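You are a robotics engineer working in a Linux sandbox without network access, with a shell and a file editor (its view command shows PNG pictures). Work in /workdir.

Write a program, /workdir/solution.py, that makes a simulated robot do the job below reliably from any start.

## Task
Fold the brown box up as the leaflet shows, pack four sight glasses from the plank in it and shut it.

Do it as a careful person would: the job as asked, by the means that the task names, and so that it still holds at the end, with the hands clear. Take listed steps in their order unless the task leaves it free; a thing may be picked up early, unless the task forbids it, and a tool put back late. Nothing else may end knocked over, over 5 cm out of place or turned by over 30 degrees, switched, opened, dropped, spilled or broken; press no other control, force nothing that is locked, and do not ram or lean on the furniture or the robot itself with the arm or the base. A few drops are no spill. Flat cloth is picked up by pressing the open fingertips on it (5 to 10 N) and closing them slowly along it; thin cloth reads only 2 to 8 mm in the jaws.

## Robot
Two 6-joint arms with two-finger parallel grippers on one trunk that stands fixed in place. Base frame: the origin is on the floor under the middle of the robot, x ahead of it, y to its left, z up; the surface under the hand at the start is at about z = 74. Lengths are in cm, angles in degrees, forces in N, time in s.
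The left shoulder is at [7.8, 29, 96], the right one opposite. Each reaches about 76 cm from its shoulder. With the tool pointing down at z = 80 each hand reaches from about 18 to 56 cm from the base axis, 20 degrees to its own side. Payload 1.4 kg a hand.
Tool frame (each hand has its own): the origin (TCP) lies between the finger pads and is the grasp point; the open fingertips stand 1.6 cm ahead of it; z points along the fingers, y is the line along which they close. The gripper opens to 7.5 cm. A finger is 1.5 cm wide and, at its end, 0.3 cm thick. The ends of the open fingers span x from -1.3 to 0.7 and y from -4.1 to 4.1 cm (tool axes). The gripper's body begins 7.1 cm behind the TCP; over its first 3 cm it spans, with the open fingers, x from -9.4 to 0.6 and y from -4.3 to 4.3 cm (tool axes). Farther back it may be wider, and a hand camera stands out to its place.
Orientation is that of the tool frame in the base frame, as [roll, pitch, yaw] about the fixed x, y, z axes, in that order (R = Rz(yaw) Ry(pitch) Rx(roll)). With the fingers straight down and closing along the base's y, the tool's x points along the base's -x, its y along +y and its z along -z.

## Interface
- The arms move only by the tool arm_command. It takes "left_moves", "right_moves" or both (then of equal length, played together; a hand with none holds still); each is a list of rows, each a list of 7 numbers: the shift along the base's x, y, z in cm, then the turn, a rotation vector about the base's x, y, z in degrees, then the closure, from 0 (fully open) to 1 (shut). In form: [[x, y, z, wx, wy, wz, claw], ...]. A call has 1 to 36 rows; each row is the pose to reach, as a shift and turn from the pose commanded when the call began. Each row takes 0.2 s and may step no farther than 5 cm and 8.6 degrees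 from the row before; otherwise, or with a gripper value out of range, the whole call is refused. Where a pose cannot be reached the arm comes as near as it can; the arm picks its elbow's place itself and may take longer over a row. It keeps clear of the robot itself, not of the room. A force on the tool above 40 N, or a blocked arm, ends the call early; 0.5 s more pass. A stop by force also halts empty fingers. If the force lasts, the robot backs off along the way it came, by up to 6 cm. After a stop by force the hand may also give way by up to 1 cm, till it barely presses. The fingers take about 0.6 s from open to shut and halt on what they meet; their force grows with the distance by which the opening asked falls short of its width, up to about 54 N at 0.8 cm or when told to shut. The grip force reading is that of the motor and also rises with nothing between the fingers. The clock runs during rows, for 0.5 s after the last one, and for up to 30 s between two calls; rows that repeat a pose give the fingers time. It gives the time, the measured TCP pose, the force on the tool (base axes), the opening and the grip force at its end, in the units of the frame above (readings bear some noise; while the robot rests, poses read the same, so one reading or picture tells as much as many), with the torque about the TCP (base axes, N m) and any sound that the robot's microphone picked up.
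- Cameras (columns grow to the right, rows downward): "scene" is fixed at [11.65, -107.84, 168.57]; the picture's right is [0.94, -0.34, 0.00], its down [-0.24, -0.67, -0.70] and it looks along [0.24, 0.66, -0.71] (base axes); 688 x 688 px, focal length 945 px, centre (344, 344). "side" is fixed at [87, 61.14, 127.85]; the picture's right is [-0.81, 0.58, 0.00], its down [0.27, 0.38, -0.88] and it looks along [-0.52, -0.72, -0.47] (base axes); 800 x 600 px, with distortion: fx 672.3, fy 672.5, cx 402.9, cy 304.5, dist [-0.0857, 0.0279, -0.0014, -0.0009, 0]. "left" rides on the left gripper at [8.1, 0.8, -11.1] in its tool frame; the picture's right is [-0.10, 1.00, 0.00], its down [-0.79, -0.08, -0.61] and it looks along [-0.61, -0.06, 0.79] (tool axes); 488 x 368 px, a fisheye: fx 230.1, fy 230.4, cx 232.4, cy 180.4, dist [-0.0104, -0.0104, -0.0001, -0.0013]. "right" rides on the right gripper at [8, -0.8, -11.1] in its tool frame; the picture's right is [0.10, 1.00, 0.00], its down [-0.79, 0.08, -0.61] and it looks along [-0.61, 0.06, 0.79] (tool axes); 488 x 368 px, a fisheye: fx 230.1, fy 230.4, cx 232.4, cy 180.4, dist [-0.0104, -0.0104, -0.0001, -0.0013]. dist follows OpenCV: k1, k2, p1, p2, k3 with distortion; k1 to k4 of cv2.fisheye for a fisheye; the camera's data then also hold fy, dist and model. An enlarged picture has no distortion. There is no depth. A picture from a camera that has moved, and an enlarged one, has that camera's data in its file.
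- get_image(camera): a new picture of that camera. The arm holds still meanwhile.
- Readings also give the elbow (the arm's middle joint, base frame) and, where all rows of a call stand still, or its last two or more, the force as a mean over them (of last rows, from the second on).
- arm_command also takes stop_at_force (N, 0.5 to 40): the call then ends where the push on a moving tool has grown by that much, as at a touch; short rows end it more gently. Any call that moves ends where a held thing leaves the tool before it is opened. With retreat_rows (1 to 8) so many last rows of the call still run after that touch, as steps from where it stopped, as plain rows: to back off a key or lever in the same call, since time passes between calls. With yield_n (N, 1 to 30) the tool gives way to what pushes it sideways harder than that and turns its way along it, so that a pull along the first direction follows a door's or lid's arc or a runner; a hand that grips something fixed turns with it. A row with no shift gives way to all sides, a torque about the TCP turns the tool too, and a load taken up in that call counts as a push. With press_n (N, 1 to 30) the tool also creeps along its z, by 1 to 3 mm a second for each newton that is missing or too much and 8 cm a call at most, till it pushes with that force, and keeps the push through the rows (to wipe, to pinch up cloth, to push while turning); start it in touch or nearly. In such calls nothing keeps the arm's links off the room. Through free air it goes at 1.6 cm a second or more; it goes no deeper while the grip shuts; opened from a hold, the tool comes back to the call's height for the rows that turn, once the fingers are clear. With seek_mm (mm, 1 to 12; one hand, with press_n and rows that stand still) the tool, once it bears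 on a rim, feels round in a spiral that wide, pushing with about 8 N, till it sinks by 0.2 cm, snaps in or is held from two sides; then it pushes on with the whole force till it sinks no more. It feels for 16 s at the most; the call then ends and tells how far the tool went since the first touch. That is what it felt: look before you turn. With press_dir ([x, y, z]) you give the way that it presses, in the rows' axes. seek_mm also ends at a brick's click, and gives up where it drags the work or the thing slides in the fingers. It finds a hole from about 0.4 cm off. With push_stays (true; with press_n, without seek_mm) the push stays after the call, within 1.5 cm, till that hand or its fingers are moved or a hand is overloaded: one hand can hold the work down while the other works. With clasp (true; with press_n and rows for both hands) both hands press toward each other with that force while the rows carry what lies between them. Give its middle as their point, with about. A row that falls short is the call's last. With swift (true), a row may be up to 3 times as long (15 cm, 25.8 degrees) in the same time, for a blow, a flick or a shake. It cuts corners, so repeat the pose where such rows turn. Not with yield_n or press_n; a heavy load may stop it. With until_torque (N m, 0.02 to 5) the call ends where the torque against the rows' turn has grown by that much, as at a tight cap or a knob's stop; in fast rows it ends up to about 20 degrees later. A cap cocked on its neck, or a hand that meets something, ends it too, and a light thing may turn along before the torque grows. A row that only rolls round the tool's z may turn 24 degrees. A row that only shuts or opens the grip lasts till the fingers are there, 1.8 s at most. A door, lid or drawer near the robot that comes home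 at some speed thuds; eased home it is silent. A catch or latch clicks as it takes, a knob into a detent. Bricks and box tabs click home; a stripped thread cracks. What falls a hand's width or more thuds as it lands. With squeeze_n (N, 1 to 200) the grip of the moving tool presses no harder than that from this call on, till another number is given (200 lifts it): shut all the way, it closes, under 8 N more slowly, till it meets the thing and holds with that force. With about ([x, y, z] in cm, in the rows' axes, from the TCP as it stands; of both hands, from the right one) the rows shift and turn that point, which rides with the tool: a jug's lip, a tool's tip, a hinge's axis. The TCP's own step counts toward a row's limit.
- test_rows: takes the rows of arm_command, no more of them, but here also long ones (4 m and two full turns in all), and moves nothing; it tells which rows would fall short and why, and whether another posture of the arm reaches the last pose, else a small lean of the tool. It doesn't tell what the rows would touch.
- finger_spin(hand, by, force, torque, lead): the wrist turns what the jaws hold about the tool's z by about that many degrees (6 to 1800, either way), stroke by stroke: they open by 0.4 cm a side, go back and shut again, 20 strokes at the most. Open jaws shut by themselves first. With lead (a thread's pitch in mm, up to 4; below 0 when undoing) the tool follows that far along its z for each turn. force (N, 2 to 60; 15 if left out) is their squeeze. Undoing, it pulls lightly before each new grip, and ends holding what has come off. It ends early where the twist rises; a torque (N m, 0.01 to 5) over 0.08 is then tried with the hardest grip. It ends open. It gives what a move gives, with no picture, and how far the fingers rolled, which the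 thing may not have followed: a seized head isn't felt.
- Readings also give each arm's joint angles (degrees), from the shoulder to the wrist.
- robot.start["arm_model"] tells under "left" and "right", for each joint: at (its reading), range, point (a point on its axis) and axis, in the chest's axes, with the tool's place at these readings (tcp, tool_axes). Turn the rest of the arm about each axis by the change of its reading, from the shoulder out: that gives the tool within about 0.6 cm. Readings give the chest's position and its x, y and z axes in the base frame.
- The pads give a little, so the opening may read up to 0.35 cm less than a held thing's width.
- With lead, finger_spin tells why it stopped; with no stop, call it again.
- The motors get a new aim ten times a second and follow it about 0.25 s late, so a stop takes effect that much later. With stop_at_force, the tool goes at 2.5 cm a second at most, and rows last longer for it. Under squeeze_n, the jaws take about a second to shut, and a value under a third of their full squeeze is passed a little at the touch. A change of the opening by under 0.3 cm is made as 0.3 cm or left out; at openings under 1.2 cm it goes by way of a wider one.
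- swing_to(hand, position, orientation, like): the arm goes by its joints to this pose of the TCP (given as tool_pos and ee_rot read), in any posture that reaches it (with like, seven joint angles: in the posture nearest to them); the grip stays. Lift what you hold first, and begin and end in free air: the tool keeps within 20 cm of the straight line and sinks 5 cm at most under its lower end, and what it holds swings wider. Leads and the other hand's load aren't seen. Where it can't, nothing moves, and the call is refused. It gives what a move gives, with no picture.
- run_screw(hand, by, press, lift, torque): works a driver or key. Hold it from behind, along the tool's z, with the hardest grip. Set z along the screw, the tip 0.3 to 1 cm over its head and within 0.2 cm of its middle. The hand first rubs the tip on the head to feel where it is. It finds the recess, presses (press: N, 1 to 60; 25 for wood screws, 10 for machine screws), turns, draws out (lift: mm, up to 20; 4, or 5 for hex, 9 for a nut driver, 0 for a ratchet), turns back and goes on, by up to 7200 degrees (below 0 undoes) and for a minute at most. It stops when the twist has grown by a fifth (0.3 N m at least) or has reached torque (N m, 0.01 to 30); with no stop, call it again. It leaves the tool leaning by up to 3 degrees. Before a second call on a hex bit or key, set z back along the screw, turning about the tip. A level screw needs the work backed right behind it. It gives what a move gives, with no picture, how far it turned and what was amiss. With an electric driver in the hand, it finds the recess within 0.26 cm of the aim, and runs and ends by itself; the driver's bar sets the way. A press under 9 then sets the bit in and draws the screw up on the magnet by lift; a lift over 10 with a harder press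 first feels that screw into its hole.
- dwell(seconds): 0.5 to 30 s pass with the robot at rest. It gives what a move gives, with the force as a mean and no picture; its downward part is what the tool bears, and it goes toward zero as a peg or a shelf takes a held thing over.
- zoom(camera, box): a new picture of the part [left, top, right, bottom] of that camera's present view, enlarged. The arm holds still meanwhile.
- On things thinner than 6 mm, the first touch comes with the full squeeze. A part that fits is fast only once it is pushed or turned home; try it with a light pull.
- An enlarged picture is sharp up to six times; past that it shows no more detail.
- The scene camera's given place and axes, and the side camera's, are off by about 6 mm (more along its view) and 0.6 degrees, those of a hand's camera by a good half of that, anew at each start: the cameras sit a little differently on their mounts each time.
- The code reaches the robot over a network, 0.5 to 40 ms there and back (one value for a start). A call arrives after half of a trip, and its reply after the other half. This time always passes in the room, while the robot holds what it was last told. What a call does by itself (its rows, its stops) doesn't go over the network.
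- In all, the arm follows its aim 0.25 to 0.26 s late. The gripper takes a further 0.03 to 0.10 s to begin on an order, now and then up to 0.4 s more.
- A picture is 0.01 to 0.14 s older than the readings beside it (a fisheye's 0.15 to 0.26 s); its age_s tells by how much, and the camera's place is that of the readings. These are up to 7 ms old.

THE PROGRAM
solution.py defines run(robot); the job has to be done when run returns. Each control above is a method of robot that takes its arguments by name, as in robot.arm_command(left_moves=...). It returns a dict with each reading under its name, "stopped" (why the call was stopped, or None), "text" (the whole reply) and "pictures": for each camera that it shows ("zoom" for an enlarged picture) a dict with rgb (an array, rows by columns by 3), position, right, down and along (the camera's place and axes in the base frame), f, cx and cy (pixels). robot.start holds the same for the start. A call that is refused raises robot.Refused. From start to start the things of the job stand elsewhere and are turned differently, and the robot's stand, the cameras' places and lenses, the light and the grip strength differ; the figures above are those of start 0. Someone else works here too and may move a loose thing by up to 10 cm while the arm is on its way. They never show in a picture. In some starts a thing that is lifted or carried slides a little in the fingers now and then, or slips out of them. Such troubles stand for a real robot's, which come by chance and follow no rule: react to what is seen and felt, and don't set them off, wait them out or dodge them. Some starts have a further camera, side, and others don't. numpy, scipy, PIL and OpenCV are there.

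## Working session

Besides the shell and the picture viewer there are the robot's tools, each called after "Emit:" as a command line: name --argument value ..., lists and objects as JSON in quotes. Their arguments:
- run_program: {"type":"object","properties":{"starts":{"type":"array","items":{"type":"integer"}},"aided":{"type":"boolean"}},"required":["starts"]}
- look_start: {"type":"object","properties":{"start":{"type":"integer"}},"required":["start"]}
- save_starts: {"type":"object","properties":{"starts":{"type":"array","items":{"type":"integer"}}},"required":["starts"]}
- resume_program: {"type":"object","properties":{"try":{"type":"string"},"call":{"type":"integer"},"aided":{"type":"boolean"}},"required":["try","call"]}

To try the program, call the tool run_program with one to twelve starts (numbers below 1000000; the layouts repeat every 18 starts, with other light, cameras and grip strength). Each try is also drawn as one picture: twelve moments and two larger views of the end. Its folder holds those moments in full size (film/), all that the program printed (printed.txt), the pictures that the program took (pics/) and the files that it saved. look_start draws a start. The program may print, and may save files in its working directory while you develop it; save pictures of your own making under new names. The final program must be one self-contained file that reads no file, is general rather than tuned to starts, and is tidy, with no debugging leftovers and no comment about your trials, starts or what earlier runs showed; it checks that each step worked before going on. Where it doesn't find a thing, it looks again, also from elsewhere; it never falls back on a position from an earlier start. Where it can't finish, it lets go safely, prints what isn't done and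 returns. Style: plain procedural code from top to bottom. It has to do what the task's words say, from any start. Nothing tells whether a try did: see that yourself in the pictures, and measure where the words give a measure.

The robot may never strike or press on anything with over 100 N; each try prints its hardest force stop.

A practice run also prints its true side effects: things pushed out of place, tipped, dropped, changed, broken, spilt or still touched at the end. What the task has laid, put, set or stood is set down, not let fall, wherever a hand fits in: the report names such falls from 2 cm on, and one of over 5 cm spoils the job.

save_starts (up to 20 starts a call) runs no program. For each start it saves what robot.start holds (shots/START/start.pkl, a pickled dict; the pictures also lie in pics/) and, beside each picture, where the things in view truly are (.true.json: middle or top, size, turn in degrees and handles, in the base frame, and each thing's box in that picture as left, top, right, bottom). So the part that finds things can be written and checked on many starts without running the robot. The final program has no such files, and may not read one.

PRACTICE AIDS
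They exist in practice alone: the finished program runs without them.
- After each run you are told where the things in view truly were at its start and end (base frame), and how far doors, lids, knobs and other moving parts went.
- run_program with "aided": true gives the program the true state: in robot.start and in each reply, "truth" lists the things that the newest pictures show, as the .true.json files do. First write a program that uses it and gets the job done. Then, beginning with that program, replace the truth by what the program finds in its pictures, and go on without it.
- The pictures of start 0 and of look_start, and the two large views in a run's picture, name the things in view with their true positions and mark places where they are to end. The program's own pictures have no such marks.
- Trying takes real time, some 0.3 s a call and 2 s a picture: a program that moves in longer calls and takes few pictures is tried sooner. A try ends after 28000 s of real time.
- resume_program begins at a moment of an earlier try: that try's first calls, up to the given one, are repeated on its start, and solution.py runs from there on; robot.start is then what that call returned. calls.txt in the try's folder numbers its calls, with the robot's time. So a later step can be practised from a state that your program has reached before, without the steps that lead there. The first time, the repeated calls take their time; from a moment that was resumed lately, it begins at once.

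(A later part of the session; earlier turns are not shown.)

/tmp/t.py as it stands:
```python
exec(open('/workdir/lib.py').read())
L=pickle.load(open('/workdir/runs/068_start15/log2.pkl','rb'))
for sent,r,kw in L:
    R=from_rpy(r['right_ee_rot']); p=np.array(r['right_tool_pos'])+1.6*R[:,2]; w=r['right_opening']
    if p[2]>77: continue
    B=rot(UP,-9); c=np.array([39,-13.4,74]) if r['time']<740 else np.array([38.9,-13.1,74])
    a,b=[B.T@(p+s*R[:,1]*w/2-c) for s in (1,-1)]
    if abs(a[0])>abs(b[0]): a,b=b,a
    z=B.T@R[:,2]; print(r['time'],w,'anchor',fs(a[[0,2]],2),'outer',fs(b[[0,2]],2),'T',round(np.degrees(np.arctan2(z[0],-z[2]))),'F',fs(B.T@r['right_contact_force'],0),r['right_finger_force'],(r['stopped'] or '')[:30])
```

```bash
cd /workdir && cat p4.py
```

```text
# ------------------------------------------------------------------------------------ taking hold and moving the box

def spot(u, v, z, T=None, F=None, **more):
    """A waypoint whose place, tool axes and force are given in the box frame."""
    B = box_frame(S.box)[0]
    return dict(p=point(u, v, z), **{key: B @ x for key, x in (('R', T), ('F', F)) if x is not None}, **more)


def finger_toward(R, way, w):
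    """The fingertip that lies toward a direction, as a point of the tool."""
    return np.sign(R[:, 1] @ way) * w / 2 * EY


def outward(hand, p):
    """The azimuth from an arm's base to a point of the room."""
    return np.degrees(np.arctan2(*(p - BASE[hand])[1::-1]))


def approach(hand, waypoint_for, **unknown):
    """Hover at a waypoint that is tied to the box, look, and follow if the box is no longer where it was."""
    for _ in range(4):
        waypoint = waypoint_for()
        hover(hand, waypoint)
        see(**unknown)
        if norm(waypoint_for()['p'] - waypoint['p']) < 2:
            return
    raise Trouble('the box does not stay where it is')


def pinch(hand, u, v, turns, z, thickness):
    """Take hold of a wall from above, in the first of these turns of the tool that suits the arm."""
    T = choose(hand, lambda T: [spot(u, v, height, T, w=4.5) for height in (z, 8)], turns)
    for _ in range(3):
        approach(hand, lambda: spot(u, v, 8, T, w=4.5))
        move(hand, spot(u, v, 7, T), spot(u, v, z), STILL, step=2)
        trim(hand)
        move(hand, dict(w=0, n=7), squeeze_n=200)
        if grip(hand) < 30:
            move(hand, dict(w=opening(hand) + 1.2, n=3), dict(w=0, n=5))
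        show('pinch', hand)  # dev
        if holds(hand, thickness):
            return
        let_go(hand)
    raise Trouble('the fingers do not get hold of the wall')


def holds(hand, thickness):
    return thickness / 3 < opening(hand) < thickness + .5


def pinch_side(hand, s, v, angle=85):
    u = s * (8.25 + 1.5 * cosd(S.box[SIDES[s]]))
    camera, leans = (270, (25, 10, 35, 0, 45)) if hand == 'right' else (90, (37, 30, 44, 20))
    pinch(hand, u, v, [tool(camera, (camera + 180, lean), (90 + 90 * s, 90 - angle)) for lean in leans], 1.4, CARD)


def pinch_front(hand):
    pinch(hand, 0, 8.35, [tool(180, (0, lean)) for lean in (25, 15, 35, 5, 45)], 1.6, 3 * CARD)


def carried(hand, states):
    """Waypoints that take the box, which the hand holds, through these states; the last becomes the box's."""
    (B, origin), aim = box_frame(S.box), S.aim[hand]
    waypoints = []
    for state in states:
        start = S.box
        for t in (1 / 3, 2 / 3, 1):
            S.box = {**start, **{key: start[key] + t * (state[key] - start[key]) for key in state}}
            waypoints.append(spot(*(aim['p'] - origin) @ B, B.T @ aim['R']))
    return waypoints


def tipped_back(box, angle):
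    """The state of a box that stood like this and is tipped about the back wall's crease."""
    B, origin = box_frame(box)
    crease = np.array([0, -8.68, CARD / 2])
    return frame_numbers(B @ rot(EX, angle), origin + B @ (crease - rot(EX, angle) @ crease))


def free_place(x, y, psi=None):
    """The place nearest to a wished one that the box can slide to without meeting anything; psi None: no turn."""
    B, origin = box_frame(S.box)
    rim = (in_room(S.box, RIM[::5], RIM_PANEL[::5]) - origin) @ B
    now = np.array([S.box['x'], S.box['y'], S.box['psi']])
    turns = [now[2]] if psi is None else psi + np.arange(-20, 31, 5)
    places = np.array([now, *product(x + np.arange(-7, 9), y + np.arange(-15, 6), turns)])
    path = np.linspace(now, places, 5)
    room = clearance(rim[rim[:, 2] < 4] @ np.swapaxes(rot(UP, path[..., 2]), -1, -2) + path[:, :, None]).min(-1)
    lack = (np.linspace(np.minimum(room[0], 2.5) - .5, 2, 5) - room).clip(0).max(0)
    off = norm((places - [x, y, now[2] if psi is None else psi]) * [1, .7, .2])
    return dict(zip(('x', 'y', 'psi'), places[np.argmin(off + 3 * (x - 1 - places[:, 0]).clip(0) + 15 * lack)]))


def is_near(place, shift=2.5):
    return norm([place[key] - S.box[key] for key in 'xy']) < shift and abs(place['psi'] - S.box['psi']) < 7


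def drag_blank(x, y, near):
    """Slide the flat blank with the open fingertips pressed on its base."""
    for _ in range(3):
        if is_near(free_place(x, y), near):
            return
        a = outward('right', point(0, -2, 0)) - S.box['psi']
        T = choose('right', lambda T: [spot(0, -2, z, T) for z in (0, 7)],
                   [tool(270), *(tool(a + 180, (a, lean)) for lean in (15, 30, 45))])
        approach('right', lambda: spot(0, -2, 7, T, w=OPEN))
        place = free_place(x, y)
        shift = np.array([place['x'] - S.box['x'], place['y'] - S.box['y'], 0])
        land('right', point(0, -2, CARD), box_frame(S.box)[0] @ T)
        press('right', 9)
        aim = S.aim['right']
        move('right', dict(F=aim['F'] - 5 * shift / (norm(shift) + .1)), dict(p=aim['p'] + shift), step=.7)
        lift('right')
        S.box.update(place)
        see()


def shift_box(x, y, psi):
    """Slide the box by its near wall, unless it is close enough to the place."""
    if is_near(free_place(x, y, psi)):
        return
    stand_by('left')
    pinch_side('right', -1, -2)
    move('right', *carried('right', [free_place(x, y, psi)]), step=1.5, turn=4)
    trim('right')
    let_go('right')
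    see()


# ------------------------------------------------------------------------------------------------- the side walls
# The open hand stands across a crease. The inner finger pins the card down while the hand closes and rolls about
# that fingertip, so that the outer finger swings the flap up by its edge.

LEVEL = -2.2  # the roll at which one fingertip stands on the card and the other on the table


def rolled(s, roll, span, **more):
    """A waypoint that rolls the right hand about its inner fingertip, its camera staying on the side it is on."""
    R = facing(90 * np.sign(S.aim['right']['R'][:, 0] @ vector(0, 1, 0)), (90 - 90 * s, roll))
    return dict(R=R, at=finger_toward(R, vector(-s, 0, 0), span), **more)


def stand_over(s, v, mirrored=False):
    """Hover across a side crease, with the camera toward the end of the box that suits the arm; tells which."""
    def waypoint(end, roll=5, z=7.5):
        return spot(s * 8, v * -end if mirrored else v, z, tool(90 * end, (90 - 90 * s, roll)), w=OPEN)

    end = choose('right', lambda end: [waypoint(end), waypoint(end, -5, 0), waypoint(end, 36, 2)], (-1, 1), 6)
    approach('right', lambda: waypoint(end))
    return end


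def prise_wall(s, end):
    """Give a flat wall its first bend, by the edge of an ear."""
    hand, out, newtons, roll = 'right', vector(s, 0, 0), 24, LEVEL - 3
    way = rolled(s, roll, -OPEN)
    land(hand, point(s * 13, end * 11.3, 0), way['R'], way['at'])
    press(hand, 7, 2)
    move(hand, dict(F=S.aim[hand]['F'] + 4 * out), dict(p=S.aim[hand]['p'] - 1.4 * out), step=.3)
    press(hand, newtons)
    while roll < LEVEL + 6 and load_centre(hand) @ out > 1.5:
        roll += .6
        move(hand, rolled(s, roll, -OPEN, F=keep_pressing(hand, newtons)))
    steer_by(hand, ZERO)
    while S.aim[hand]['w'] > 5.6 and grip(hand) < 11:
        move(hand, dict(w=S.aim[hand]['w'] - .35, F=keep_pressing(hand, newtons)), squeeze_n=200)
    steer_by(hand, rolled(s, 0, opening(hand) + .6)['at'])
    S.aim[hand]['w'] = 0.
    text = f'prise level {roll:.1f} w {opening(hand)} g {grip(hand)}'  # dev
    for more, push in ((11, 4), (22, 4), (33, 0)):
        way = rolled(s, roll + more, opening(hand) + .4, F=keep_pressing(hand, newtons) + push * out)
        through = move(hand, way, turn=6, squeeze_n=14)
        text += f' {opening(hand)}/{force(hand)[2]:.0f}'  # dev
        if not through or opening(hand) < 4:
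            break
    print(text)  # dev


def bend_wall(s, end, deepest):
    """Bend a wall that stands off the table farther, well past upright if it stands high enough to be pushed over."""
    hand, angle, newtons, roll = 'right', S.box[SIDES[s]], 21, 36
    gap = min(4.5, 6.5 - 4.23 * cosd(angle))
    way = rolled(s, 0, OPEN + .6)
    land(hand, point(s * (7.95 - gap), 2 * end, CARD), way['R'], way['at'])
    press(hand, newtons)
    while S.aim[hand]['w'] > gap + .6 and grip(hand) < 7:
        w = S.aim[hand]['w'] - .35
        move(hand, rolled(s, 0, w + .6, w=w, F=keep_pressing(hand, newtons)))
    S.aim[hand]['w'] = 0.
    text = f'bend {angle:.0f} gap {gap:.1f} w {opening(hand)}'  # dev
    for step, push in ((10, 5), (23, 0), (roll, 0)):
        way = rolled(s, step, opening(hand) + .2, F=keep_pressing(hand, newtons) + vector(s * push, 0, 0))
        if not move(hand, way, turn=5, squeeze_n=12):
            return
        text += f' {opening(hand)}/{force(hand)[2]:.0f}'  # dev
    if angle > 20:
        S.aim[hand]['w'], least = opening(hand), (gap - .4) * sind(deepest) / sind(deepest - roll - 2)
        for w in np.linspace(opening(hand), least, max(2, int((opening(hand) - least) / .45) + 1))[1:]:
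            if not move(hand, rolled(s, roll, w + .6, F=keep_pressing(hand, newtons), w=w, n=2), squeeze_n=35):
                return
            text += f' {opening(hand)}/{force(hand)[2]:.0f}'  # dev
        wait(8)
    print(text, end=' '), peek('held')  # dev


def raise_wall(s):
    """Work a side wall up stroke by stroke, looking across at it after each."""
    name, deepest, stuck = SIDES[s], 150, False
    for _ in range(12):
        angle = S.box[name]
        if angle > 76 - (deepest - 150) / 3:
            return
        flat = angle < (14 if stuck else 6)
        if flat and s < 0:
            drag_blank(max(27, S.edge + 2.5) + 13 * cosd(S.box['psi']) + 11.3 * abs(sind(S.box['psi'])), -18, 2)
        else:
            drag_blank(max(39 + 2 * s, S.edge + 10), -18, 3.5)
        end = stand_over(s, -11 if flat else -3, True)
        if flat:
            prise_wall(s, end)
        else:
            bend_wall(s, end, deepest)
            deepest += 5 * (angle > 50)
        S.aim['right']['w'] = opening('right')
        move('right', rolled(s, 18, OPEN + .6, F=6 * UP, n=4, w=OPEN),
             rolled(s, 14, OPEN + .6, F=ZERO, p=S.aim['right']['p'] + 6.5 * UP), squeeze_n=200)
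        hover('right', choose('right', lambda way: [way], [
            spot(s * u, 3 * end, 7.5, tool(90 * end, (90 - 90 * s, roll)), w=OPEN)
            for u, roll in ((0, 30), (0, 20), (3, 30), (3, 15), (6, 10))]))
        see({name: 15, name + ' back ear': 4}, {name: (8, 30, 55, 80)})
        stuck = not flat and S.box[name] < angle + 3
    raise Trouble(f'the {name} side wall does not stand')


def raise_side_walls():
    stand_by('left')
    raise_wall(-1)
    if S.box['far'] < 6:
        shift_box(max(42, S.edge + 10), -18, -6)
    raise_wall(1)
```

```bash
cd /workdir && cat p5.py p7.py
```

```text
# ------------------------------------------------------------------------------------------- the ears and the front

EARS = {'far front ear': (1, 1), 'far back ear': (1, -1), 'near back ear': (-1, -1), 'near front ear': (-1, 1)}


def sweep_ear(hand, name):
    """Swing an ear in with the pad of an open finger, which lifts it a little where it has to pass onto the base."""
    (s, end), camera, w = EARS[name], (270 if hand == 'right' else 90), 3.6

    def waypoint(T, angle, up=0, off=0):
        normal = np.array([s * cosd(angle), end * sind(angle), 0])
        behind = off + 1.2 * abs(sind(angle)) + .7 * max(0, -cosd(angle))
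        u, v, _ = 4.1 * np.array([-s * sind(angle), end * cosd(angle), 0]) + behind * normal
        z, push = np.interp(angle, (45, 105, 150), (1.2, 2, 1.3)), np.interp(angle, (0, 15, 155), (0, 1.5, 4))
        return spot(s * 8.55 + u, end * 8.33 + v, z + up, T, push * normal, w=w, at=finger_toward(T, s * EX, w))

    leans = (8, 18, 28, 0) if end * sind(camera) < 0 else (33, 40, 26)
    T = choose(hand, lambda T: [waypoint(T, angle, up) for angle in (0, 75, 150) for up in (0, 5.7)],
               [tool(camera - yaw, (camera + 180, lean), (90 + 90 * s, side))
                for side, yaw, lean in product((8, -4), (0, 10, 20), leans)])
    hover(hand, waypoint(T, 0, 5.7, 1.5))
    move(hand, waypoint(T, 0, 0, 1.8), *(waypoint(T, angle) for angle in range(0, 151, 15)), step=1)
    show('ear', hand), peek('bent')  # dev
    move(hand, waypoint(T, 110), waypoint(T, 95, 5.7), step=2)
    S.box[name] = 83.


def turn_ears_in():
    """One hand holds the near wall while the other swings in the ears that are still out."""
    out = [name for name in EARS if S.box[name] < 66]
    if not out or S.box['front'] > 40:
        return
    shift_box(max(39.5, S.edge + 9), -17, -3)
    for hand, v in (('right', 6), ('left', -5)):
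        mine = [name for name in out if (name == 'near front ear') == (hand == 'left')]
        if mine:
            stand_by(hand)
            pinch_side(OTHER[hand], -1, v)
            for name in mine:
                sweep_ear(hand, name)
            stand_by(hand)
            let_go(OTHER[hand])
    take_stock(*EARS)
    if min(S.box[name] for name in EARS) < 66:
        raise Trouble('an ear has not gone in')


def roll_front():
    """Tip the box back, get a finger under the inner wall, and roll it up, over and down between the side walls."""
    hand, u = 'left', -4

    def waypoint(side, v, z, lean=45, w=0., Fv=0, Fz=0):
        return spot(u, v, z, tool(180, (0, side), (270, lean)), (0, Fv, Fz), w=w, at=-w / 2 * EY)

    def arc(angle, push):
        c, s = cosd(angle), sind(angle)
        return dict(waypoint(side, 8.65 + 7 * c, 7 * s, 45, 0, push * s, -push * c), n=3)

    shift_box(max(39.5, S.edge + 9), -17, -3)
    pinch_side('right', 1, -4, 91)
    side = choose(hand, lambda side: [waypoint(side, 20.5, 3.9), waypoint(side, 8.3, 1.4, 0)], (34, 28, 22), 2)
    flat = dict(S.box)
    up = carried('right', [tipped_back(flat, 18)])
    down = [dict(carried('right', [tipped_back(flat, angle)])[-1], n=3) for angle in (12, 6, 0)]
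    hover(hand, waypoint(side, 21.5, 10))
    move('right', *up, turn=3)
    move(hand, waypoint(side, 20.5, 3.9))
    trim(hand)
    move(hand, waypoint(side, 15, 3.5), step=1)
    move_hands({hand: [arc(angle, 2) for angle in (34, 44, 54)], 'right': down})
    for angle in (66, 78, 90):
        move(hand, arc(angle, 3), step=.8)
        if (here(hand) - S.aim[hand]['p']) @ vector(0, 1, 0) > 1:
            move(hand, waypoint(side, 18, 8))
            raise Trouble('the front wall does not come up')
    peek('90'), show('', hand)  # dev
    move(hand, waypoint(side, 6.9, 7.6, 38, 4.4, 3, 2), waypoint(side, 5.5, 6.5, 30, 5.2, 2, 3), step=.6, turn=4)
    for way in ((5, 4.9, 22, 5.1, 1, 5), (5, 3.4, 12, 4.3, 1, 5), (5.5, 2.1, 3, 3.4, 1, 5), (6.3, 1.4, 0, 2.4, 1, 4)):
        move(hand, waypoint(side, *way), step=.6, turn=4)
    move(hand, spot(u, 8.3, 1.4, F=ZERO, w=0., at=ZERO, n=5), dict(n=3), squeeze_n=200)
    peek('shut'), show('', hand)  # dev
    if not holds(hand, 3 * CARD):
        raise Trouble('the inner wall has not rolled over the ears')
    let_go('right')
    S.box.update({name: 90. for name in EARS if 'front' in name}, front=90., top=75., inner=105., far=88., near=88.)


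def tabs_home():
    return S.heard.count('click') >= 2


def click_tabs():
    """Press the front wall's ridge down while the left hand squeezes the inner wall's tabs into their slots."""
    stand_by('right')
    move('left', *carried('left', [free_place(max(39.5, S.edge + 10), -14, -5)]), step=1.5, turn=4)
    trim('left')
    for u, v, newtons in ((6.5, 7.9, 19), (6, 8.2, 25), (5, 7.7, 28)):
        see()
        T = choose('right', lambda T: [spot(u, v, z, T, w=0) for z in (4.3, 7)],
                   [tool(270, (90, lean), (180, side)) for side, lean in product((10, 18), (2, 10, 18, 26))])
        hover('right', spot(u, v, 7, T, w=0.))
        move('right', spot(u, v, 5.4))
        touch_down('right', TABLE + 4.8)
        press('right', newtons)
        for squeeze in (15, 40, 40):
            if not tabs_home():
                move('left', dict(w=1.6, n=3))
                move('left', dict(w=0., n=6), squeeze_n=squeeze)
                peek(f'sq {squeeze}'), show('', 'right')  # dev
        lift('right')
        stand_by('right')
        if tabs_home():
            return let_go('left')
    raise Trouble('the tabs of the inner wall have not clicked home')


def make_front():
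    if not tabs_home():
        turn_ears_in()
        roll_front()
        click_tabs()
    S.box.update({name: 90. for name in EARS if 'front' in name}, front=90., top=86., inner=94., far=89., near=89.)


# ------------------------------------------------------------------------------------- the lid's wings and its tuck

FLAPS = {  # where the fingertips take a flap in the flat drawing, how far it is rolled, the tool's camera and heading
    'far wing': (10, -25.35, 120, ((180, 90), (165, 75))),
    'near wing': (-10, -25.35, 120, ((0, 90), (345, 75), (155, 65), (140, 50))),
    'tuck': (0, -30.85, 112, ((145, 55), (135, 45)))}
CREASED, UPRIGHT = 36, 83  # the least angles that the tuck and the wings are to keep
PROPPED = dict(x=1, y=1, z=.7, psi=3, pitch=3, roll=3, back=3, lid=2)


def propped(stance):
    """The box frame for a stance: the place x, y, z of the front wall's foot, then psi and pitch."""
    B = rot(UP, stance[..., 3]) @ rot(EX, -stance[..., 4])
    return B, stance[..., :3] + TABLE * UP - 8.8 * B[..., 1]


def at_flap(name, T, angle, back=0, **more):
    """A waypoint that takes a flap by its faces, or stands back from that."""
    R, t = panel_frames(dict(S.box, **{name: angle}))[name]
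    return dict(p=t + R @ ([*FLAPS[name][:2], CARD / 2] - back * T[:, 2]), R=R @ T, **more)


def best_stance(name):
    """The stance of the tray in the left hand, and the right tool's turn, that leave most room to roll a flap."""
    (B0, origin0), most = box_frame(S.box), FLAPS[name][2]
    card = (in_room(S.box, RIM[::12], RIM_PANEL[::12]) - origin0) @ B0

    def merit(stances, T):
        B, origin = propped(stances)
        rooms = []
        for hand, waypoints in (('left', [S.aim['left']]), ('right', [at_flap(name, T, *x) for x in (
                (0, 5.5), (0, 0), (most / 2, 0), (.75 * most, 0), (most, 0), (60, 5.5))])):
            p, R = tip_poses(waypoints)
            q = motors_for(hand, origin[:, None] + (p - origin0) @ B0 @ np.swapaxes(B, 1, 2), B[:, None] @ B0.T @ R)
            rooms.append(reach_room(hand, q).min(1))
            if hand == 'left':
                body = balls(hand, q[:, 0], 1)[:, 16:, 2] - BALL_RADIUS[16:]
                rooms.append(3 * (body.min(1) - TABLE - 2.5))
        points = origin[:, None] + card @ np.swapaxes(B, 1, 2)
        beside = np.where(points[..., 2] < TABLE + 4, clearance(points), S.edge + 38 - points[..., 0])
        rooms += [4 * (beside.min(1) - .5), 1.5 * shelf_gap(points).min(1)]
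        return np.min(rooms, 0)

    chance, found = np.random.default_rng(0), []
    for (camera, heading), z in product(FLAPS[name][3], (.3, 5.5)):
        T = tool(camera, (heading, 90))
        low, high = np.array([(34, -20, z, -65, 22), (54, 2 + z, z, 10, 55)])
        stances = chance.uniform(low, high, (500, 5))
        for scatter in (.08, .04, .02):
            best = stances[np.argsort(-merit(stances, T))[:8]]
            stances = np.clip(best + scatter * (high - low) * chance.normal(size=(20, 8, 5)), low, high).reshape(-1, 5)
        room = merit(best[:1], T)[0]
        found.append((min(room, 4.5) - z / 2.5 + room / 50, best[0], T, room))
    print(name, max(found, key=lambda f: f[0])[3].round(1), max(found, key=lambda f: f[0])[1].round(0), max(found, key=lambda f: f[0])[2][:, 0].round(1))  # dev
    return max(found, key=lambda f: f[0])[1:3]


def take_stance(stance):
    """Move the tray in the left hand to a stance, with the lid well off the table on the way."""
    now = np.array([*point(0, 8.8, 0) - TABLE * UP, S.box['psi'], S.box['pitch']])
    up, over = now.copy(), stance.copy()
    up[2] = over[2] = max(now[2], stance[2], .6)
    up[4], over[4] = max(now[4], 22), max(stance[4], 22)
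    move('left', *carried('left', [frame_numbers(*propped(x)) for x in (up, over, stance)]), step=2.5, turn=6)
    trim('left')


def crease_flap(name):
    """Take a flap of the raised lid by its faces and roll it about its crease."""
    hand, most = 'right', FLAPS[name][2]
    park(hand)
    stance, T = best_stance(name)
    take_stance(stance)
    watch(hand, at_flap(name, T, 0)['p'], range(180, 300, 20), (35, 50, 20), (22, 28))
    if not holds('left', 3 * CARD):
        raise Trouble('the box has slipped out of the fingers')
    see(PROPPED, cameras=(*HANDS, 'scene'))
    hover(hand, at_flap(name, T, 0, 5.5, w=7.))
    move(hand, at_flap(name, T, 0), step=1.5)
    trim(hand)
    move(hand, dict(w=0., n=7), squeeze_n=25)
    show(name, hand)  # dev
    move(hand, *(at_flap(name, T, angle) for angle in np.linspace(0, most, 9)[1:]), turn=6)
    rolled_over = holds(hand, CARD)
    peek('rolled')  # dev
    move(hand, *(at_flap(name, T, angle) for angle in (97, 79, 61)))
    move(hand, dict(w=2.5, n=3), at_flap(name, T, 61, 5.5))
    S.box[name] = 56. * rolled_over


def crease_lid(names):
    """The left hand props the tray on its front edge, lid up, where the right hand can roll the lid's flaps."""
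    place = free_place(max(38, S.edge + 11), -12, -8)
    pinch_front('left')
    try:
        for name in names * 2:
            if S.box[name] < CREASED:
                crease_flap(name)
    finally:
        park('right')
        if holds('left', 3 * CARD):
            foot = [place['x'], place['y'], 0] + 8.8 * rot(UP, place['psi'])[:, 1]
            take_stance(np.array([*foot, place['psi'], 0]))
        S.box.update(z=0., pitch=0., roll=0., back=0., lid=0.)
        let_go('left')
    stand_by('left')


def flatten_wing(s):
    """Press a creased wing over flat on the lid, so that it springs back no farther than upright."""
    hand, name, newtons = 'right', SIDES[s] + ' wing', 22
    stand_over(s, -22)
    way = rolled(s, 10, OPEN)
    land(hand, point(s * 3.3, -22, CARD), way['R'], way['at'], 5)
    press(hand, newtons)
    for push, part in ((3, ((6.4, 19), (5.3, 30))), (0, ((4.1, 36), (3.2, 36))), (0, ((2.6, 31), (2.1, 19), (2, 5)))):
        F = keep_pressing(hand, newtons) + vector(s * push, 0, 0)
        if not move(hand, *(rolled(s, roll, w, w=w, F=F, n=2) for w, roll in part), squeeze_n=30):
            break
    wait(1.5)
    peek('held')  # dev
    move(hand, rolled(s, 30, 3, w=3., F=8 * UP, n=2), rolled(s, 30, OPEN, w=OPEN, n=4),
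         dict(p=S.aim[hand]['p'] + 7 * UP, F=ZERO), squeeze_n=200)
    S.box[name] = 95.


def fold_lid_flaps():
    flat = [name for name in FLAPS if S.box[name] < CREASED]
    if flat:
        crease_lid(flat)
    for s in (-1, 1):
        if CREASED <= S.box[SIDES[s] + ' wing'] < UPRIGHT:
            flatten_wing(s)
    take_stock(*FLAPS)
    if min(S.box['far wing'], S.box['near wing']) < UPRIGHT or S.box['tuck'] < CREASED:
        raise Trouble('a flap of the lid has sprung back')
    S.box.update({'far wing': 95., 'near wing': 95., 'tuck': 55.})


def bend_back_wall():
    """Tip the tray back over its back wall, which stays raised a little afterwards."""
    if S.box['back'] < 15:
        pinch_front('right')
        flat = dict(S.box)
        move('right', *carried('right', [tipped_back(flat, angle) for angle in (27, 54, 80)]), turn=6)
        peek('pitched')  # dev
        move('right', *carried('right', [tipped_back(flat, angle) for angle in (54, 27, 0)]), turn=7)
        let_go('right')
        S.box['back'] = 24.
        take_stock('back')
    if S.box['back'] < 15:
        raise Trouble('the back wall has sprung back')


# -------------------------------------------------------------------------------------------------- the whole job

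STEPS = (  # what is to be done, how, and the panels that a failed try may leave at any angle
    ('find the flat box', calibrate, ()),
    ('raise the side walls', raise_side_walls, ('near', 'far')),
    ('turn the ears in', turn_ears_in, tuple(EARS)),
    ('roll the front wall over and click it home', make_front, ('front', 'top', 'inner', *EARS)),
    ("fold the lid's wings and tuck", fold_lid_flaps, tuple(FLAPS)),
    ('bend the back wall', bend_back_wall, ('back',)),
    ('pack four sight glasses', pack_glasses, ('back',)),
    ('shut the lid', shut_lid, ('back', 'lid', 'tuck')))


def withdraw():
    """Set down a glass that is being held, open both hands and lift them off the work."""
    for hand in HANDS:
        take_over(hand, S.aim[hand]['w'])
        with suppress(Trouble, S.robot.Refused):
            if holds_glass(hand):
                move(hand, dict(p=np.r_[here(hand)[:2], TABLE + GRASP_HEIGHT]), step=.4, stop_at_force=10)
            let_go(hand, min(OPEN, opening(hand) + 2))


def succeeds(step, panels):
    """Try a step a few times, with a fresh look at the box after each try that fails."""
    for S.retries in range(4):
        try:
            if S.retries and panels:
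                take_stock(*panels)
            step()
            return True
        except (Trouble, S.robot.Refused) as trouble:
            print('Trouble:', trouble)
            print([f'{f.name}:{f.lineno}' for f in traceback.extract_tb(trouble.__traceback__)][1:]), peek('trouble')  # dev
            withdraw()
    return False


def run(robot):
    begin(robot)
    for i, (_, step, panels) in enumerate(STEPS):
        if not succeeds(step, panels):
            print('Not done:', '; '.join(task for task, _, _ in STEPS[i:]))
            return
    print('The box is folded, packed and shut.')
```

```bash
cd /workdir && cat p6.py; cat dbg.py; cat sm.py l.sh t.py
```

```text
# -------------------------------------------------------------------------------------------------------- packing

PLACES = np.array([(3.3, -3.4), (-3.3, -3.4), (3.3, 3.1), (-3.3, 3.1),  # the best first
                   *product(np.arange(-4, 4.1, .5), np.arange(-4, 3.6, .5))])
GRASP_HEIGHT = .55  # of the fingertips over what a glass stands on
CARRY_HEIGHT = 5.3  # of a glass's foot over the table
CIRCLE = rot(UP, np.arange(0, 360, 10))[:, :, 0]
FINGER_EDGES = np.vstack([np.linspace((x, y, 0), (far, y, -7), 18)
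                          for y in (-3.3, 3.3) for x, far in ((.6, .6), (0, -3.5), (-.8, -7.8))])


def in_box_frame(points):
    B, origin = box_frame(S.box)
    return (np.reshape(points, (-1, 3)) - origin) @ B


def survey_glasses():
    """Where the glasses stand that are well inside the box, and where the others do."""
    watch('left', point(0, 6, 2), (110, 125, 140, 95), (65, 55), (36, 42))
    views = see(dict(back=5))
    park('left')
    views += look('scene')
    packed = [g for g in find_glasses(views, CARD) if (np.abs(in_box_frame(g)[0, :2] + [0, .5]) < 5.1).all()]
    others = [g for g in find_glasses(views, PLANK_HEIGHT) if all(norm(g - p) > 3.5 for p in packed)]
    print('glasses', in_box_frame(packed)[:, :2].round(1).tolist(), np.round(others, 1).tolist())  # dev
    return packed, others


def at_glass(foot, R, height=0, **more):
    """A waypoint at which the hand holds a glass that stands at this foot, or above that."""
    return dict(p=foot + (GRASP_HEIGHT + height) * UP, R=R, **more)


def way_of_carrying(foot, goal, others):
    """The hand, and its turns at a glass and at its place in the box, that leave most room with the glass level."""
    rim = in_room(S.box, RIM, RIM_PANEL)
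    rings = [g + GLASS_HEIGHT / 2 * UP + GLASS_RADIUS * CIRCLE for g in others]
    things = cKDTree(np.vstack([rim[rim[:, 2] > TABLE + 1], *rings]))
    offsets = np.arange(-90, 91, 10)

    def best_turn(hand, lean, p):
        R = rot(UP, outward(hand, p) + offsets) @ tool(180, (0, lean))
        q = np.array([motors_for(hand, p + (GRASP_HEIGHT + height) * UP, R) for height in (0, 7)])
        body = (things.query(balls(hand, q[0], 6))[0] - BALL_RADIUS)[:, 16:].min(1)
        fingers = things.query(p + GRASP_HEIGHT * UP + FINGER_EDGES @ np.swapaxes(R, 1, 2))[0].min(1)
        room = np.min([reach_room(hand, q).min(0), 2 * body, 4 * fingers - 1], 0).clip(max=3) - np.abs(offsets) / 200
        return room.max(), R[np.argmax(room)]

    ways = []
    for hand, lean in product(HANDS, range(12, 56, 5)):
        rooms, turns = zip(*(best_turn(hand, lean, p) for p in (foot, goal)))
        ways.append((min(rooms) - lean / 100 + (hand == 'left'), hand, *turns))
    return max(ways, key=lambda way: way[0])[1:]


def glass_near(hand, foot):
    """The foot of the glass that the hand's camera sees nearest to a place, if there is one close by."""
    view, = look(hand)
    around = CIRCLE * (GLASS_RADIUS + .6)
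    for floor in (PLANK_HEIGHT, CARD, 0):
        found = [g - GLASS_HEIGHT / 2 * UP for g in find_glasses([view], floor) if norm(g - foot) < 4]
        for g in found:
            packed = np.abs(in_box_frame(g)[0, :2]).max() < 8
            on_table = sample(view['table'], to_pixels(view, view['camera'], g + around)).mean() > .35
            if floor == (CARD if packed else 0 if on_table else PLANK_HEIGHT):
                return g
    return None


def holds_glass(hand):
    return 4.4 < opening(hand) < 5.8 and grip(hand) > 8


def pick_glass(hand, foot, R):
    """Look for a glass from close by, take it and lift it; tells whether the hand has it."""
    for _ in range(3):
        hover(hand, at_glass(foot, R, 7, w=OPEN))
        expected, foot = foot, glass_near(hand, foot)
        if foot is None:
            return False
        if norm(foot - expected) < 1.5:
            break
    glass_truth(foot)  # dev
    move(hand, at_glass(foot, R, 2.5), STILL, step=2)
    trim(hand, 2)
    move(hand, at_glass(foot, R), STILL, step=1)
    trim(hand, 1)
    move(hand, dict(w=0., n=7), squeeze_n=25)
    show('glass', hand)  # dev
    if holds_glass(hand):
        move(hand, at_glass(foot, R, TABLE + CARRY_HEIGHT - foot[2]), STILL, step=2)
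        trim(hand, 1)
    return holds_glass(hand)


def set_glass(hand, place, R):
    """Carry the glass over its place in the box, look again, and set it down unless it has got lost."""
    for _ in range(3):
        goal = point(*place, CARD)
        move(hand, at_glass(goal, R, CARRY_HEIGHT - CARD), STILL, step=2.5, turn=6)
        trim(hand, 2)
        if not holds_glass(hand):
            return
        see()
        if norm(point(*place, CARD) - goal) < .8:
            move(hand, at_glass(goal, R, 1), step=1.2)
            move(hand, at_glass(goal, R), STILL, step=.4)
            show('set', hand)  # dev
            return
    raise Trouble('the box does not stay where it is')


def pack_glasses():
    for _ in range(8):
        packed, others = survey_glasses()
        if len(packed) >= 4:
            return
        if not others:
            raise Trouble('there is no further glass to be seen')
        gaps = cdist(PLACES, [(99, 99), *in_box_frame(packed)[:, :2]]).min(1)
        place = PLACES[np.argmax(np.minimum(gaps, 2 * GLASS_RADIUS + .6))]
        glass, *others = sorted(others, key=lambda g: norm(g - BASE['left']) * (np.abs(in_box_frame(g)).max() > 9))
        foot = glass - GLASS_HEIGHT / 2 * UP
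        hand, R, R_in_box = way_of_carrying(foot, point(*place, CARD), others + packed)
        if pick_glass(hand, foot, R):
            set_glass(hand, place, R_in_box)
        let_go(hand, max(6.2, opening(hand)))
        if hand == 'right':
            stand_by(hand)
    raise Trouble('the four glasses are not all in the box')


# ------------------------------------------------------------------------------------------------ shutting the lid

def on_lid(angle, distance, T):
    """A waypoint on the outer face of the lid, at this angle to the upright back wall."""
    return spot(0, -8.68 + distance * sind(angle) - .25 * cosd(angle),
                4.5 + distance * cosd(angle) + .25 * sind(angle), T)


def swing_lid(angle, distance):
    """Push the lid on to an angle with the right fingertips, this far from its crease."""
    move('right', on_lid(angle, distance, tool(165, (75, max(25, 45 - angle / 4)))), step=.7)
    trim('right', 1)
    peek(f'L{angle}'), show('', 'right')  # dev
    if norm(force('right')) > 16:
        raise Trouble('the lid jams')


def raise_lid():
    """The left hand keeps the box from sliding while the right one gets under the lid and stands the back wall up."""
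    stop = tool(180, (270, 50))
    stand_by('right')
    approach('left', lambda: spot(0, 12, 8, stop, w=0.), spread=dict(back=5))
    move('left', spot(0, 11, 3.6), STILL)
    trim('left')
    move('left', spot(0, 9, 3.6), step=1)
    trim('left')
    T = choose('right', lambda T: [spot(0, v, z, T, w=0.) for v, z in ((-35, 10), (-33, 2.2), (-23, 10))],
               [tool(a + 90, (a, lean)) for lean in (55, 48) for a in (60, 45, 75, 30)], 2)
    hover('right', spot(0, -35, 10, T, w=0.))
    move('right', spot(0, -33, 2.2), STILL)
    trim('right')
    move('right', spot(0, -27.5, 2.2), spot(0, -27, 6), spot(0, -23, 10), spot(0, -15, 9), step=1.5)
    move('right', spot(0, -11, 7.5, tool(165, (75, 45))), spot(0, -9, 7.5), step=1)
    trim('right', 1)
    peek('up'), show('', 'right')  # dev
    for angle, distance in ((20, 4), (40, 5.5), (55, 7.5), (68, 9.5), (75, 10)):
        swing_lid(angle, distance)


def tuck_in():
    """The left fingers push the tuck's edge in over the front wall, and the lid is brought down behind them."""
    guide = choose('left', lambda T: [spot(0, v, 5.3, T, w=0.) for v in (11.5, 7)],
                   [tool(180, (0, side), (270, lean)) for lean in (20, 28, 36) for side in (0, 15, 30)])
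    move('left', spot(0, 12, 4), spot(0, 11.8, 5.4, guide), STILL)
    trim('left')
    move('left', spot(0, 9.3, 5.4), spot(0, 8.3, 5.4, F=(0, 3, 1)), step=.5)
    move('left', spot(0, 6.9, 5.3), step=.4)
    trim('left', 1)
    peek('guided'), show('', 'left'), show('', 'right')  # dev
    swing_lid(79, 10.2)
    move_hands({'left': [spot(0, 7.4, 5.2, n=3)], 'right': [dict(on_lid(82, 10.3, tool(165, (75, 25))), n=3)]})
    trim('right', 1)
    move('left', spot(0, 11, 6, F=ZERO), spot(0, 13, 8), step=1)
    swing_lid(85, 10.8)
    swing_lid(88, 11.3)
    move('right', on_lid(90, 11.6, tool(165, (75, 25))), step=.4)
    press('right', 12, 2)
    peek('pressed'), show('', 'right')  # dev
    wait(10)
    lift('right', 14)


def shut_lid():
    if S.box['lid'] < 87:
        raise_lid()
        tuck_in()
        S.box.update({name: 90. for name in PANELS if name != 'base'})
        take_stock('lid', 'tuck')
    if S.box['lid'] < 87 or S.box['tuck'] < 65:
        raise Trouble('the lid is not shut with its tuck inside')


# ================================================================================================ development hooks
import pickle, base64, zlib, time as _time, traceback, re as _re
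np.set_printoptions(precision=2,suppress=True,linewidth=170)
NAMES={'left side':'far','right side':'near','left front ear':'far front ear','right front ear':'near front ear','left back ear':'far back ear','right back ear':'near back ear','front wall':'front','wall top':'top','inner wall':'inner','back wall':'back','lid':'lid','lid flap':'tuck','left lid wing':'far wing','right lid wing':'near wing'}
ABBR={'far':'F','near':'N','far front ear':'Ffe','near front ear':'Nfe','far back ear':'Fbe','near back ear':'Nbe','front':'fr','top':'top','inner':'in','back':'bk','lid':'lid','tuck':'tk','far wing':'Fw','near wing':'Nw'}
D=SimpleNamespace(glasses=[],calls=0,T={},fresh={},looks=0,side=True,quiet=set(),last={})
def fs(v,n=1): return ' '.join(f'{x:.{n}f}' for x in v)
def where(): return ' '.join(f'{f.name}:{f.lineno}' for f in traceback.extract_stack() if 'solution' in f.filename and f.name not in ('where','move','move_hands','g','run','<lambda>'))
_print=print
def print(*a,**k):
    with open('log.txt','a') as f: _print(*a,**k,file=f)
class Spy:
    def __init__(s,robot): s.robot=robot; s.start=robot.start; s.Refused=robot.Refused
    def __getattr__(s,name):
        f=getattr(s.robot,name)
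        def g(**k):
            D.calls+=1; r=f(**k)
            if name=='get_image':
                D.glasses=[t for t in r.get('truth') or [] if t['name']=='sight glass']
                for t in r.get('truth') or []: D.T[t['name'].replace('brown box ','')]={**t,'when':S.reading['time']}
            if name=='arm_command':
                if r['stopped']: print('   STOP',D.calls,r['stopped'][:60],where())
                if r.get('heard'): print('   heard',r['heard'],where())
                for key in r:
                    if 'out of reach' in key: print('   SHORT',key,str(r[key])[:150],where())
            open('trace.txt','a').write(f"{D.calls} {name} {where()} "+(' | '.join(f"{h[0]} {fs(r[h+'_tool_pos'])} F {fs(r[h+'_contact_force'],0)} w {r[h+'_opening']} g {r[h+'_finger_force']}" for h in HANDS) if 'left_tool_pos' in r else '')+'\n')
            return r
        return g
def true_state(fresh=True):
    T={k:t for k,t in D.T.items() if not fresh or t['when']>=S.reading['time']-.01}; x={}
    if 'brown box' in T: t=T['brown box']; x.update(x=t['centre'][0],y=t['centre'][1],psi=t['yaw']%360-180,tilt=t['tilt'])
    for k,n in NAMES.items():
        if k in T: x[n]=T[k]['now']
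    return x
def peek(tag,picture=True):
    if picture and D.T:
        try: S.robot.get_image(camera='side' if D.side else 'scene')
        except S.robot.Refused: D.side=False; S.robot.get_image(camera='scene')
    x=true_state(); o=[]
    if 'x' in x: o.append(f"box {x['x']} {x['y']} {x['psi']:.0f}"+(f" tilt {x['tilt']}" if x['tilt'] else f" (e {S.box['x']-x['x']:.2f} {S.box['y']-x['y']:.2f} {S.box['psi']-x['psi']:.1f})"))
    for n,a in ABBR.items():
        if n in x and (abs(x[n]-D.last.get(n,0))>2.5 or (not picture and abs(x[n]-S.box[n])>6)):
            o.append(f'{a} {x[n]:.0f}'+(f'({S.box[n]:.0f})' if not picture else '')); D.last[n]=x[n]
    if not D.T: o.append(f"est {fs([S.box[k] for k in ('x','y','psi')])}")
    print('==',tag,f"#{D.calls} t{S.reading['time']:.0f}",*o)
def show(tag,h):
    B,o=box_frame(S.box); a=S.aim[h]
    print(f'  {tag} {h[0]}',fs(B.T@(here(h)-o),2),'|e',fs(B.T@(here(h)-a['p'])),'|r',fs(B.T@rotvec(pose(h)[1]@a['R'].T),0),'|F',fs(B.T@force(h),0),'|',opening(h),grip(h))
_look=look
def look(*names):
    views=_look(*names); D.looks+=1
    pickle.dump(dict(views=[(v['name'],v['picture']) for v in views],reading={k:v for k,v in S.reading.items() if k not in ('text','pictures','truth')},box=dict(S.box),state={k:v for k,v in vars(S).items() if k not in ('robot','reading','clear','box')},error=S.error,true=true_state(),stale=true_state(False),T=D.T,glasses=D.glasses,where=where()),open(f'look{D.calls:04d}.pkl','wb'))
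    return views
_see=see
def see(*a,**k):
    views=_see(*a,**k); peek('see '+where().split()[-2],False); return views
def checkpoint(tag):
    pickle.dump(({k:v for k,v in vars(S).items() if k not in ('robot','reading')},vars(D)),open(f'cp{D.calls:04d}_{tag}.pkl','wb'))
def run(robot):
    begin(Spy(robot))
    if RESUME:
        s,d=pickle.loads(zlib.decompress(base64.b64decode(RESUME))); vars(S).update(s); vars(D).update(d)
        S.retries=0
        if s.get('retake'): [take_over(h,opening(h)) for h in HANDS]; del S.retake
    for step in DEV:
        t=_time.process_time()
        try:
            if step.isdigit():
                _,f,panels=STEPS[int(step)]; step=f.__name__
                if not succeeds(f,panels): raise Trouble('gave up')
            else: exec(step,globals())
        except Trouble as e:
            _print('TROUBLE',e); print('TROUBLE',e,[f'{f.name}:{f.lineno}' for f in traceback.extract_tb(e.__traceback__)][2:]); peek('end'); return
        print('--',step[:40],f"done #{D.calls} t{S.reading['time']:.0f} cpu {_time.process_time()-t:.0f}"); checkpoint(_re.sub(r'\W','',step)[:24])
def glass_truth(foot):
    g=[np.array(t['centre']) for t in D.glasses]
    if g: e=foot+UP-min(g,key=lambda x:norm(x-foot)); print('glass error',fs(e,2),end=' ')
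#!/usr/bin/env python3
"""compact summary of runs"""
import sys,glob,re
for d in sorted(glob.glob(f'/workdir/runs/{sys.argv[1]}*'),key=lambda s:(s.split('_start')[0],int(re.sub(r'\D','',s.split('_start')[1]) or 0))):
    L=open(d+'/log.txt').read().splitlines(); o=[]; st={}
    for l in L:
        if l.startswith('==') or '== ' in l:
            for a,v in re.findall(r' (F|N|Ffe|Nfe|Fbe|Nbe|fr|top|in|bk|lid|tk|Fw|Nw) (-?\d+)',l.split('==')[1]): st[a]=v
        if l.startswith('prise'): o.append('p')
        elif l.startswith('bend'): o.append('b')
        elif 'STOP' in l: o.append('[STOP'+l.split()[1]+' '+l.split()[-1]+']')
        elif 'SHORT' in l: o.append('[SHORT '+l.split()[-1]+']')
        elif 'heard' in l: o.append('('+re.sub(r' \w+:\d+','',l.split('heard ')[1])[:30]+')')
        elif l.startswith('-- '): o.append(' '+l[3:8]+'@'+l.split('#')[1].split()[0]+' ')
        elif 'see drag' in l: o.append('d')
        elif 'glass error' in l: o.append('g')
        elif l.startswith('TROUBLE') or l.startswith('Trouble') or l.startswith("['"): o.append(' !!'+l[:170].replace("'",'')+' ')
    print(d.split('/')[-1],''.join(o),'|',' '.join(f'{a}{v}' for a,v in st.items()))
#!/bin/bash
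# l.sh RUN [grep pattern]
cd /workdir; for d in runs/$1*; do echo "## $d"; grep -v "== see approach" $d/log.txt | grep -E "${2:-.}" | cut -c1-${3:-170}; done
import os,glob,pickle,json,time,sys
for f in sorted(os.path.basename(g) for g in glob.glob('/workdir/p[1-9].py')): exec(compile(open('/workdir/'+f).read(),f,'exec'))
np.set_printoptions(precision=2,suppress=True,linewidth=170)
S.error={n:np.zeros(15) for n in (*HANDS,'scene')}
S.gain={}
FLAT=dict(x=0.,y=0.,z=0.,psi=0.,pitch=0.,roll=0.,**dict.fromkeys(PANELS,0.))
def fs(v,n=1): return ' '.join(f'{x:.{n}f}' for x in v)
def draw(view,x,txt='',s=1.):
    im=cv2.resize(view['picture']['rgb'][:,:,::-1],None,fx=s,fy=s,interpolation=cv2.INTER_CUBIC); i,px,n=outline(view,x)
    if len(i):
        ok,d=card_edges(view,px,n,2)
        for p,k in zip(px,ok): cv2.circle(im,tuple(np.round((p*s-.5)*8).astype(int)),6,(255,255,0) if k else (0,0,255),-1,shift=3)
    cv2.putText(im,txt,(5,im.shape[0]-8),0,.45,(0,255,255),1); return im
def sheet(T,c=4):
    h,w=T[0].shape[:2]; T=[cv2.resize(t,(w,h),interpolation=cv2.INTER_AREA) for t in T]
    T=T+[T[0]*0]*(-len(T)%c); cv2.imwrite('/workdir/view/a.png',np.vstack([np.hstack(T[i:i+c]) for i in range(0,len(T),c)]))
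def shot(n):
    s=pickle.load(open(f'/workdir/shots/{n}/start.pkl','rb')); th={t['name']:t for f in glob.glob(f'/workdir/shots/{n}/pics/*.true.json') for t in json.load(open(f))['things']}
    return s,th
def load(f,error=None):
    o=pickle.load(open(f,'rb')); S.error=error or o['error']; S.box=dict(o['box']); o['views']=[make_view(n,p,o['reading']) for n,p in o['views']]; return o
def load_cp(f):
    s,d=pickle.load(open(f,'rb')); vars(S).update(s); return d
def restore(f):
    o=load(f); vars(S).update(o['state']); S.reading=o['reading']; return o
```

```bash
cd /workdir && ./sm.py 099 | cut -c1-400; ls runs/099_start5 | head -50
```

```text
099_start5  calib@43 ddpdbbdbpb[STOP388 bend_wall:1181]bdb raise@470  !!Trouble: an ear has not gone in  !![turn_ears_in:1269]  !!Trouble: an ear has not gone in  !![turn_ears_in:1269]  !!Trouble: there is no free way for the left hand  !![turn_ears_in:1264, sweep_ear:1245, hover:777, go:766]  !!Trouble: there is no free way for the left hand  !![turn_ears_in:1264, sweep_ear:1245, hover:777, go:76
099_start7  calib@43 ddppdb[STOP238 bend_wall:1181]bbpb[STOP412 bend_wall:1181]b raise@464  turn_@517  !!Trouble: the front wall does not come up  !![make_front:1344, roll_front:1299]  !!Trouble: the inner wall has not rolled over the ears  !![make_front:1344, roll_front:1307]  !!Trouble: the inner wall has not rolled over the ears  !![make_front:1344, roll_front:1307]  !!Trouble: the inner wall h
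099_start10  calib@43 dpdbbdbpb[STOP359 bend_wall:1175][STOP395 bend_wall:1181]bdbb raise@506 [SHORT go:771] turn_@555 (click, click) make_@618  fold_@740  bend_@759 gggg pack_@878  shut_@939  | N89 Nbe89 Nfe89 F90 Fbe89 Ffe90 fr91 top87 in90 bk86 Fw97 tk85 Nw96 lid94
099_start11  calib@43 ddppdb[STOP250 bend_wall:1181]d[STOP306 bend_wall:1170]bbpbbb raise@520 [SHORT go:771] turn_@576 (click, click) make_@632  fold_@770  bend_@789 gg !!Trouble: the four glasses are not all in the box  !![pack_glasses:1632] gg pack_@1068  shut_@1133  | N90 Nbe89 Nfe91 F90 Fbe89 Ffe90 fr91 top83 in96 Fw95 lid95 tk85 Nw96 bk87
099_start12  calib@43 pdbbbdbbpbpbdbbdbdbdbb raise@781  !!Trouble: an ear has not gone in  !![turn_ears_in:1269]  !!Trouble: an ear has not gone in  !![turn_ears_in:1269]  !!Trouble: an ear has not gone in  !![turn_ears_in:1269]  !!Trouble: an ear has not gone in  !![turn_ears_in:1269]  !!TROUBLE gave up []  | N78 Nbe63 F78 Fbe85 Ffe84 Nfe31
099_start13  calib@44 pdbbbdb[STOP299 bend_wall:1181]b[SHORT go:771]pbpb[STOP460 raise_wall:1207]dbb raise@573  !!Trouble: an ear has not gone in  !![turn_ears_in:1269]  !!Trouble: an ear has not gone in  !![turn_ears_in:1269] [SHORT sweep_ear:1246][SHORT sweep_ear:1246][SHORT sweep_ear:1246][SHORT sweep_ear:1246][SHORT sweep_ear:1246][SHORT sweep_ear:1246] !!Trouble: an arm could not get where it
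calls.txt
cp0043_calibrate.pkl
cp0470_raise_side_walls.pkl
film
film.png
log.txt
look0002.pkl
look0006.pkl
look0009.pkl
look0012.pkl
look0015.pkl
look0018.pkl
look0021.pkl
look0025.pkl
look0028.pkl
look0031.pkl
look0034.pkl
look0037.pkl
look0040.pkl
look0043.pkl
look0050.pkl
look0063.pkl
look0065.pkl
look0072.pkl
look0086.pkl
look0090.pkl
look0124.pkl
look0130.pkl
look0145.pkl
look0150.pkl
look0180.pkl
look0186.pkl
look0214.pkl
look0218.pkl
look0235.pkl
look0239.pkl
look0268.pkl
look0274.pkl
look0288.pkl
look0293.pkl
look0326.pkl
look0331.pkl
look0361.pkl
look0366.pkl
look0403.pkl
look0410.pkl
look0424.pkl
look0431.pkl
look0470.pkl
look0476.pkl
```

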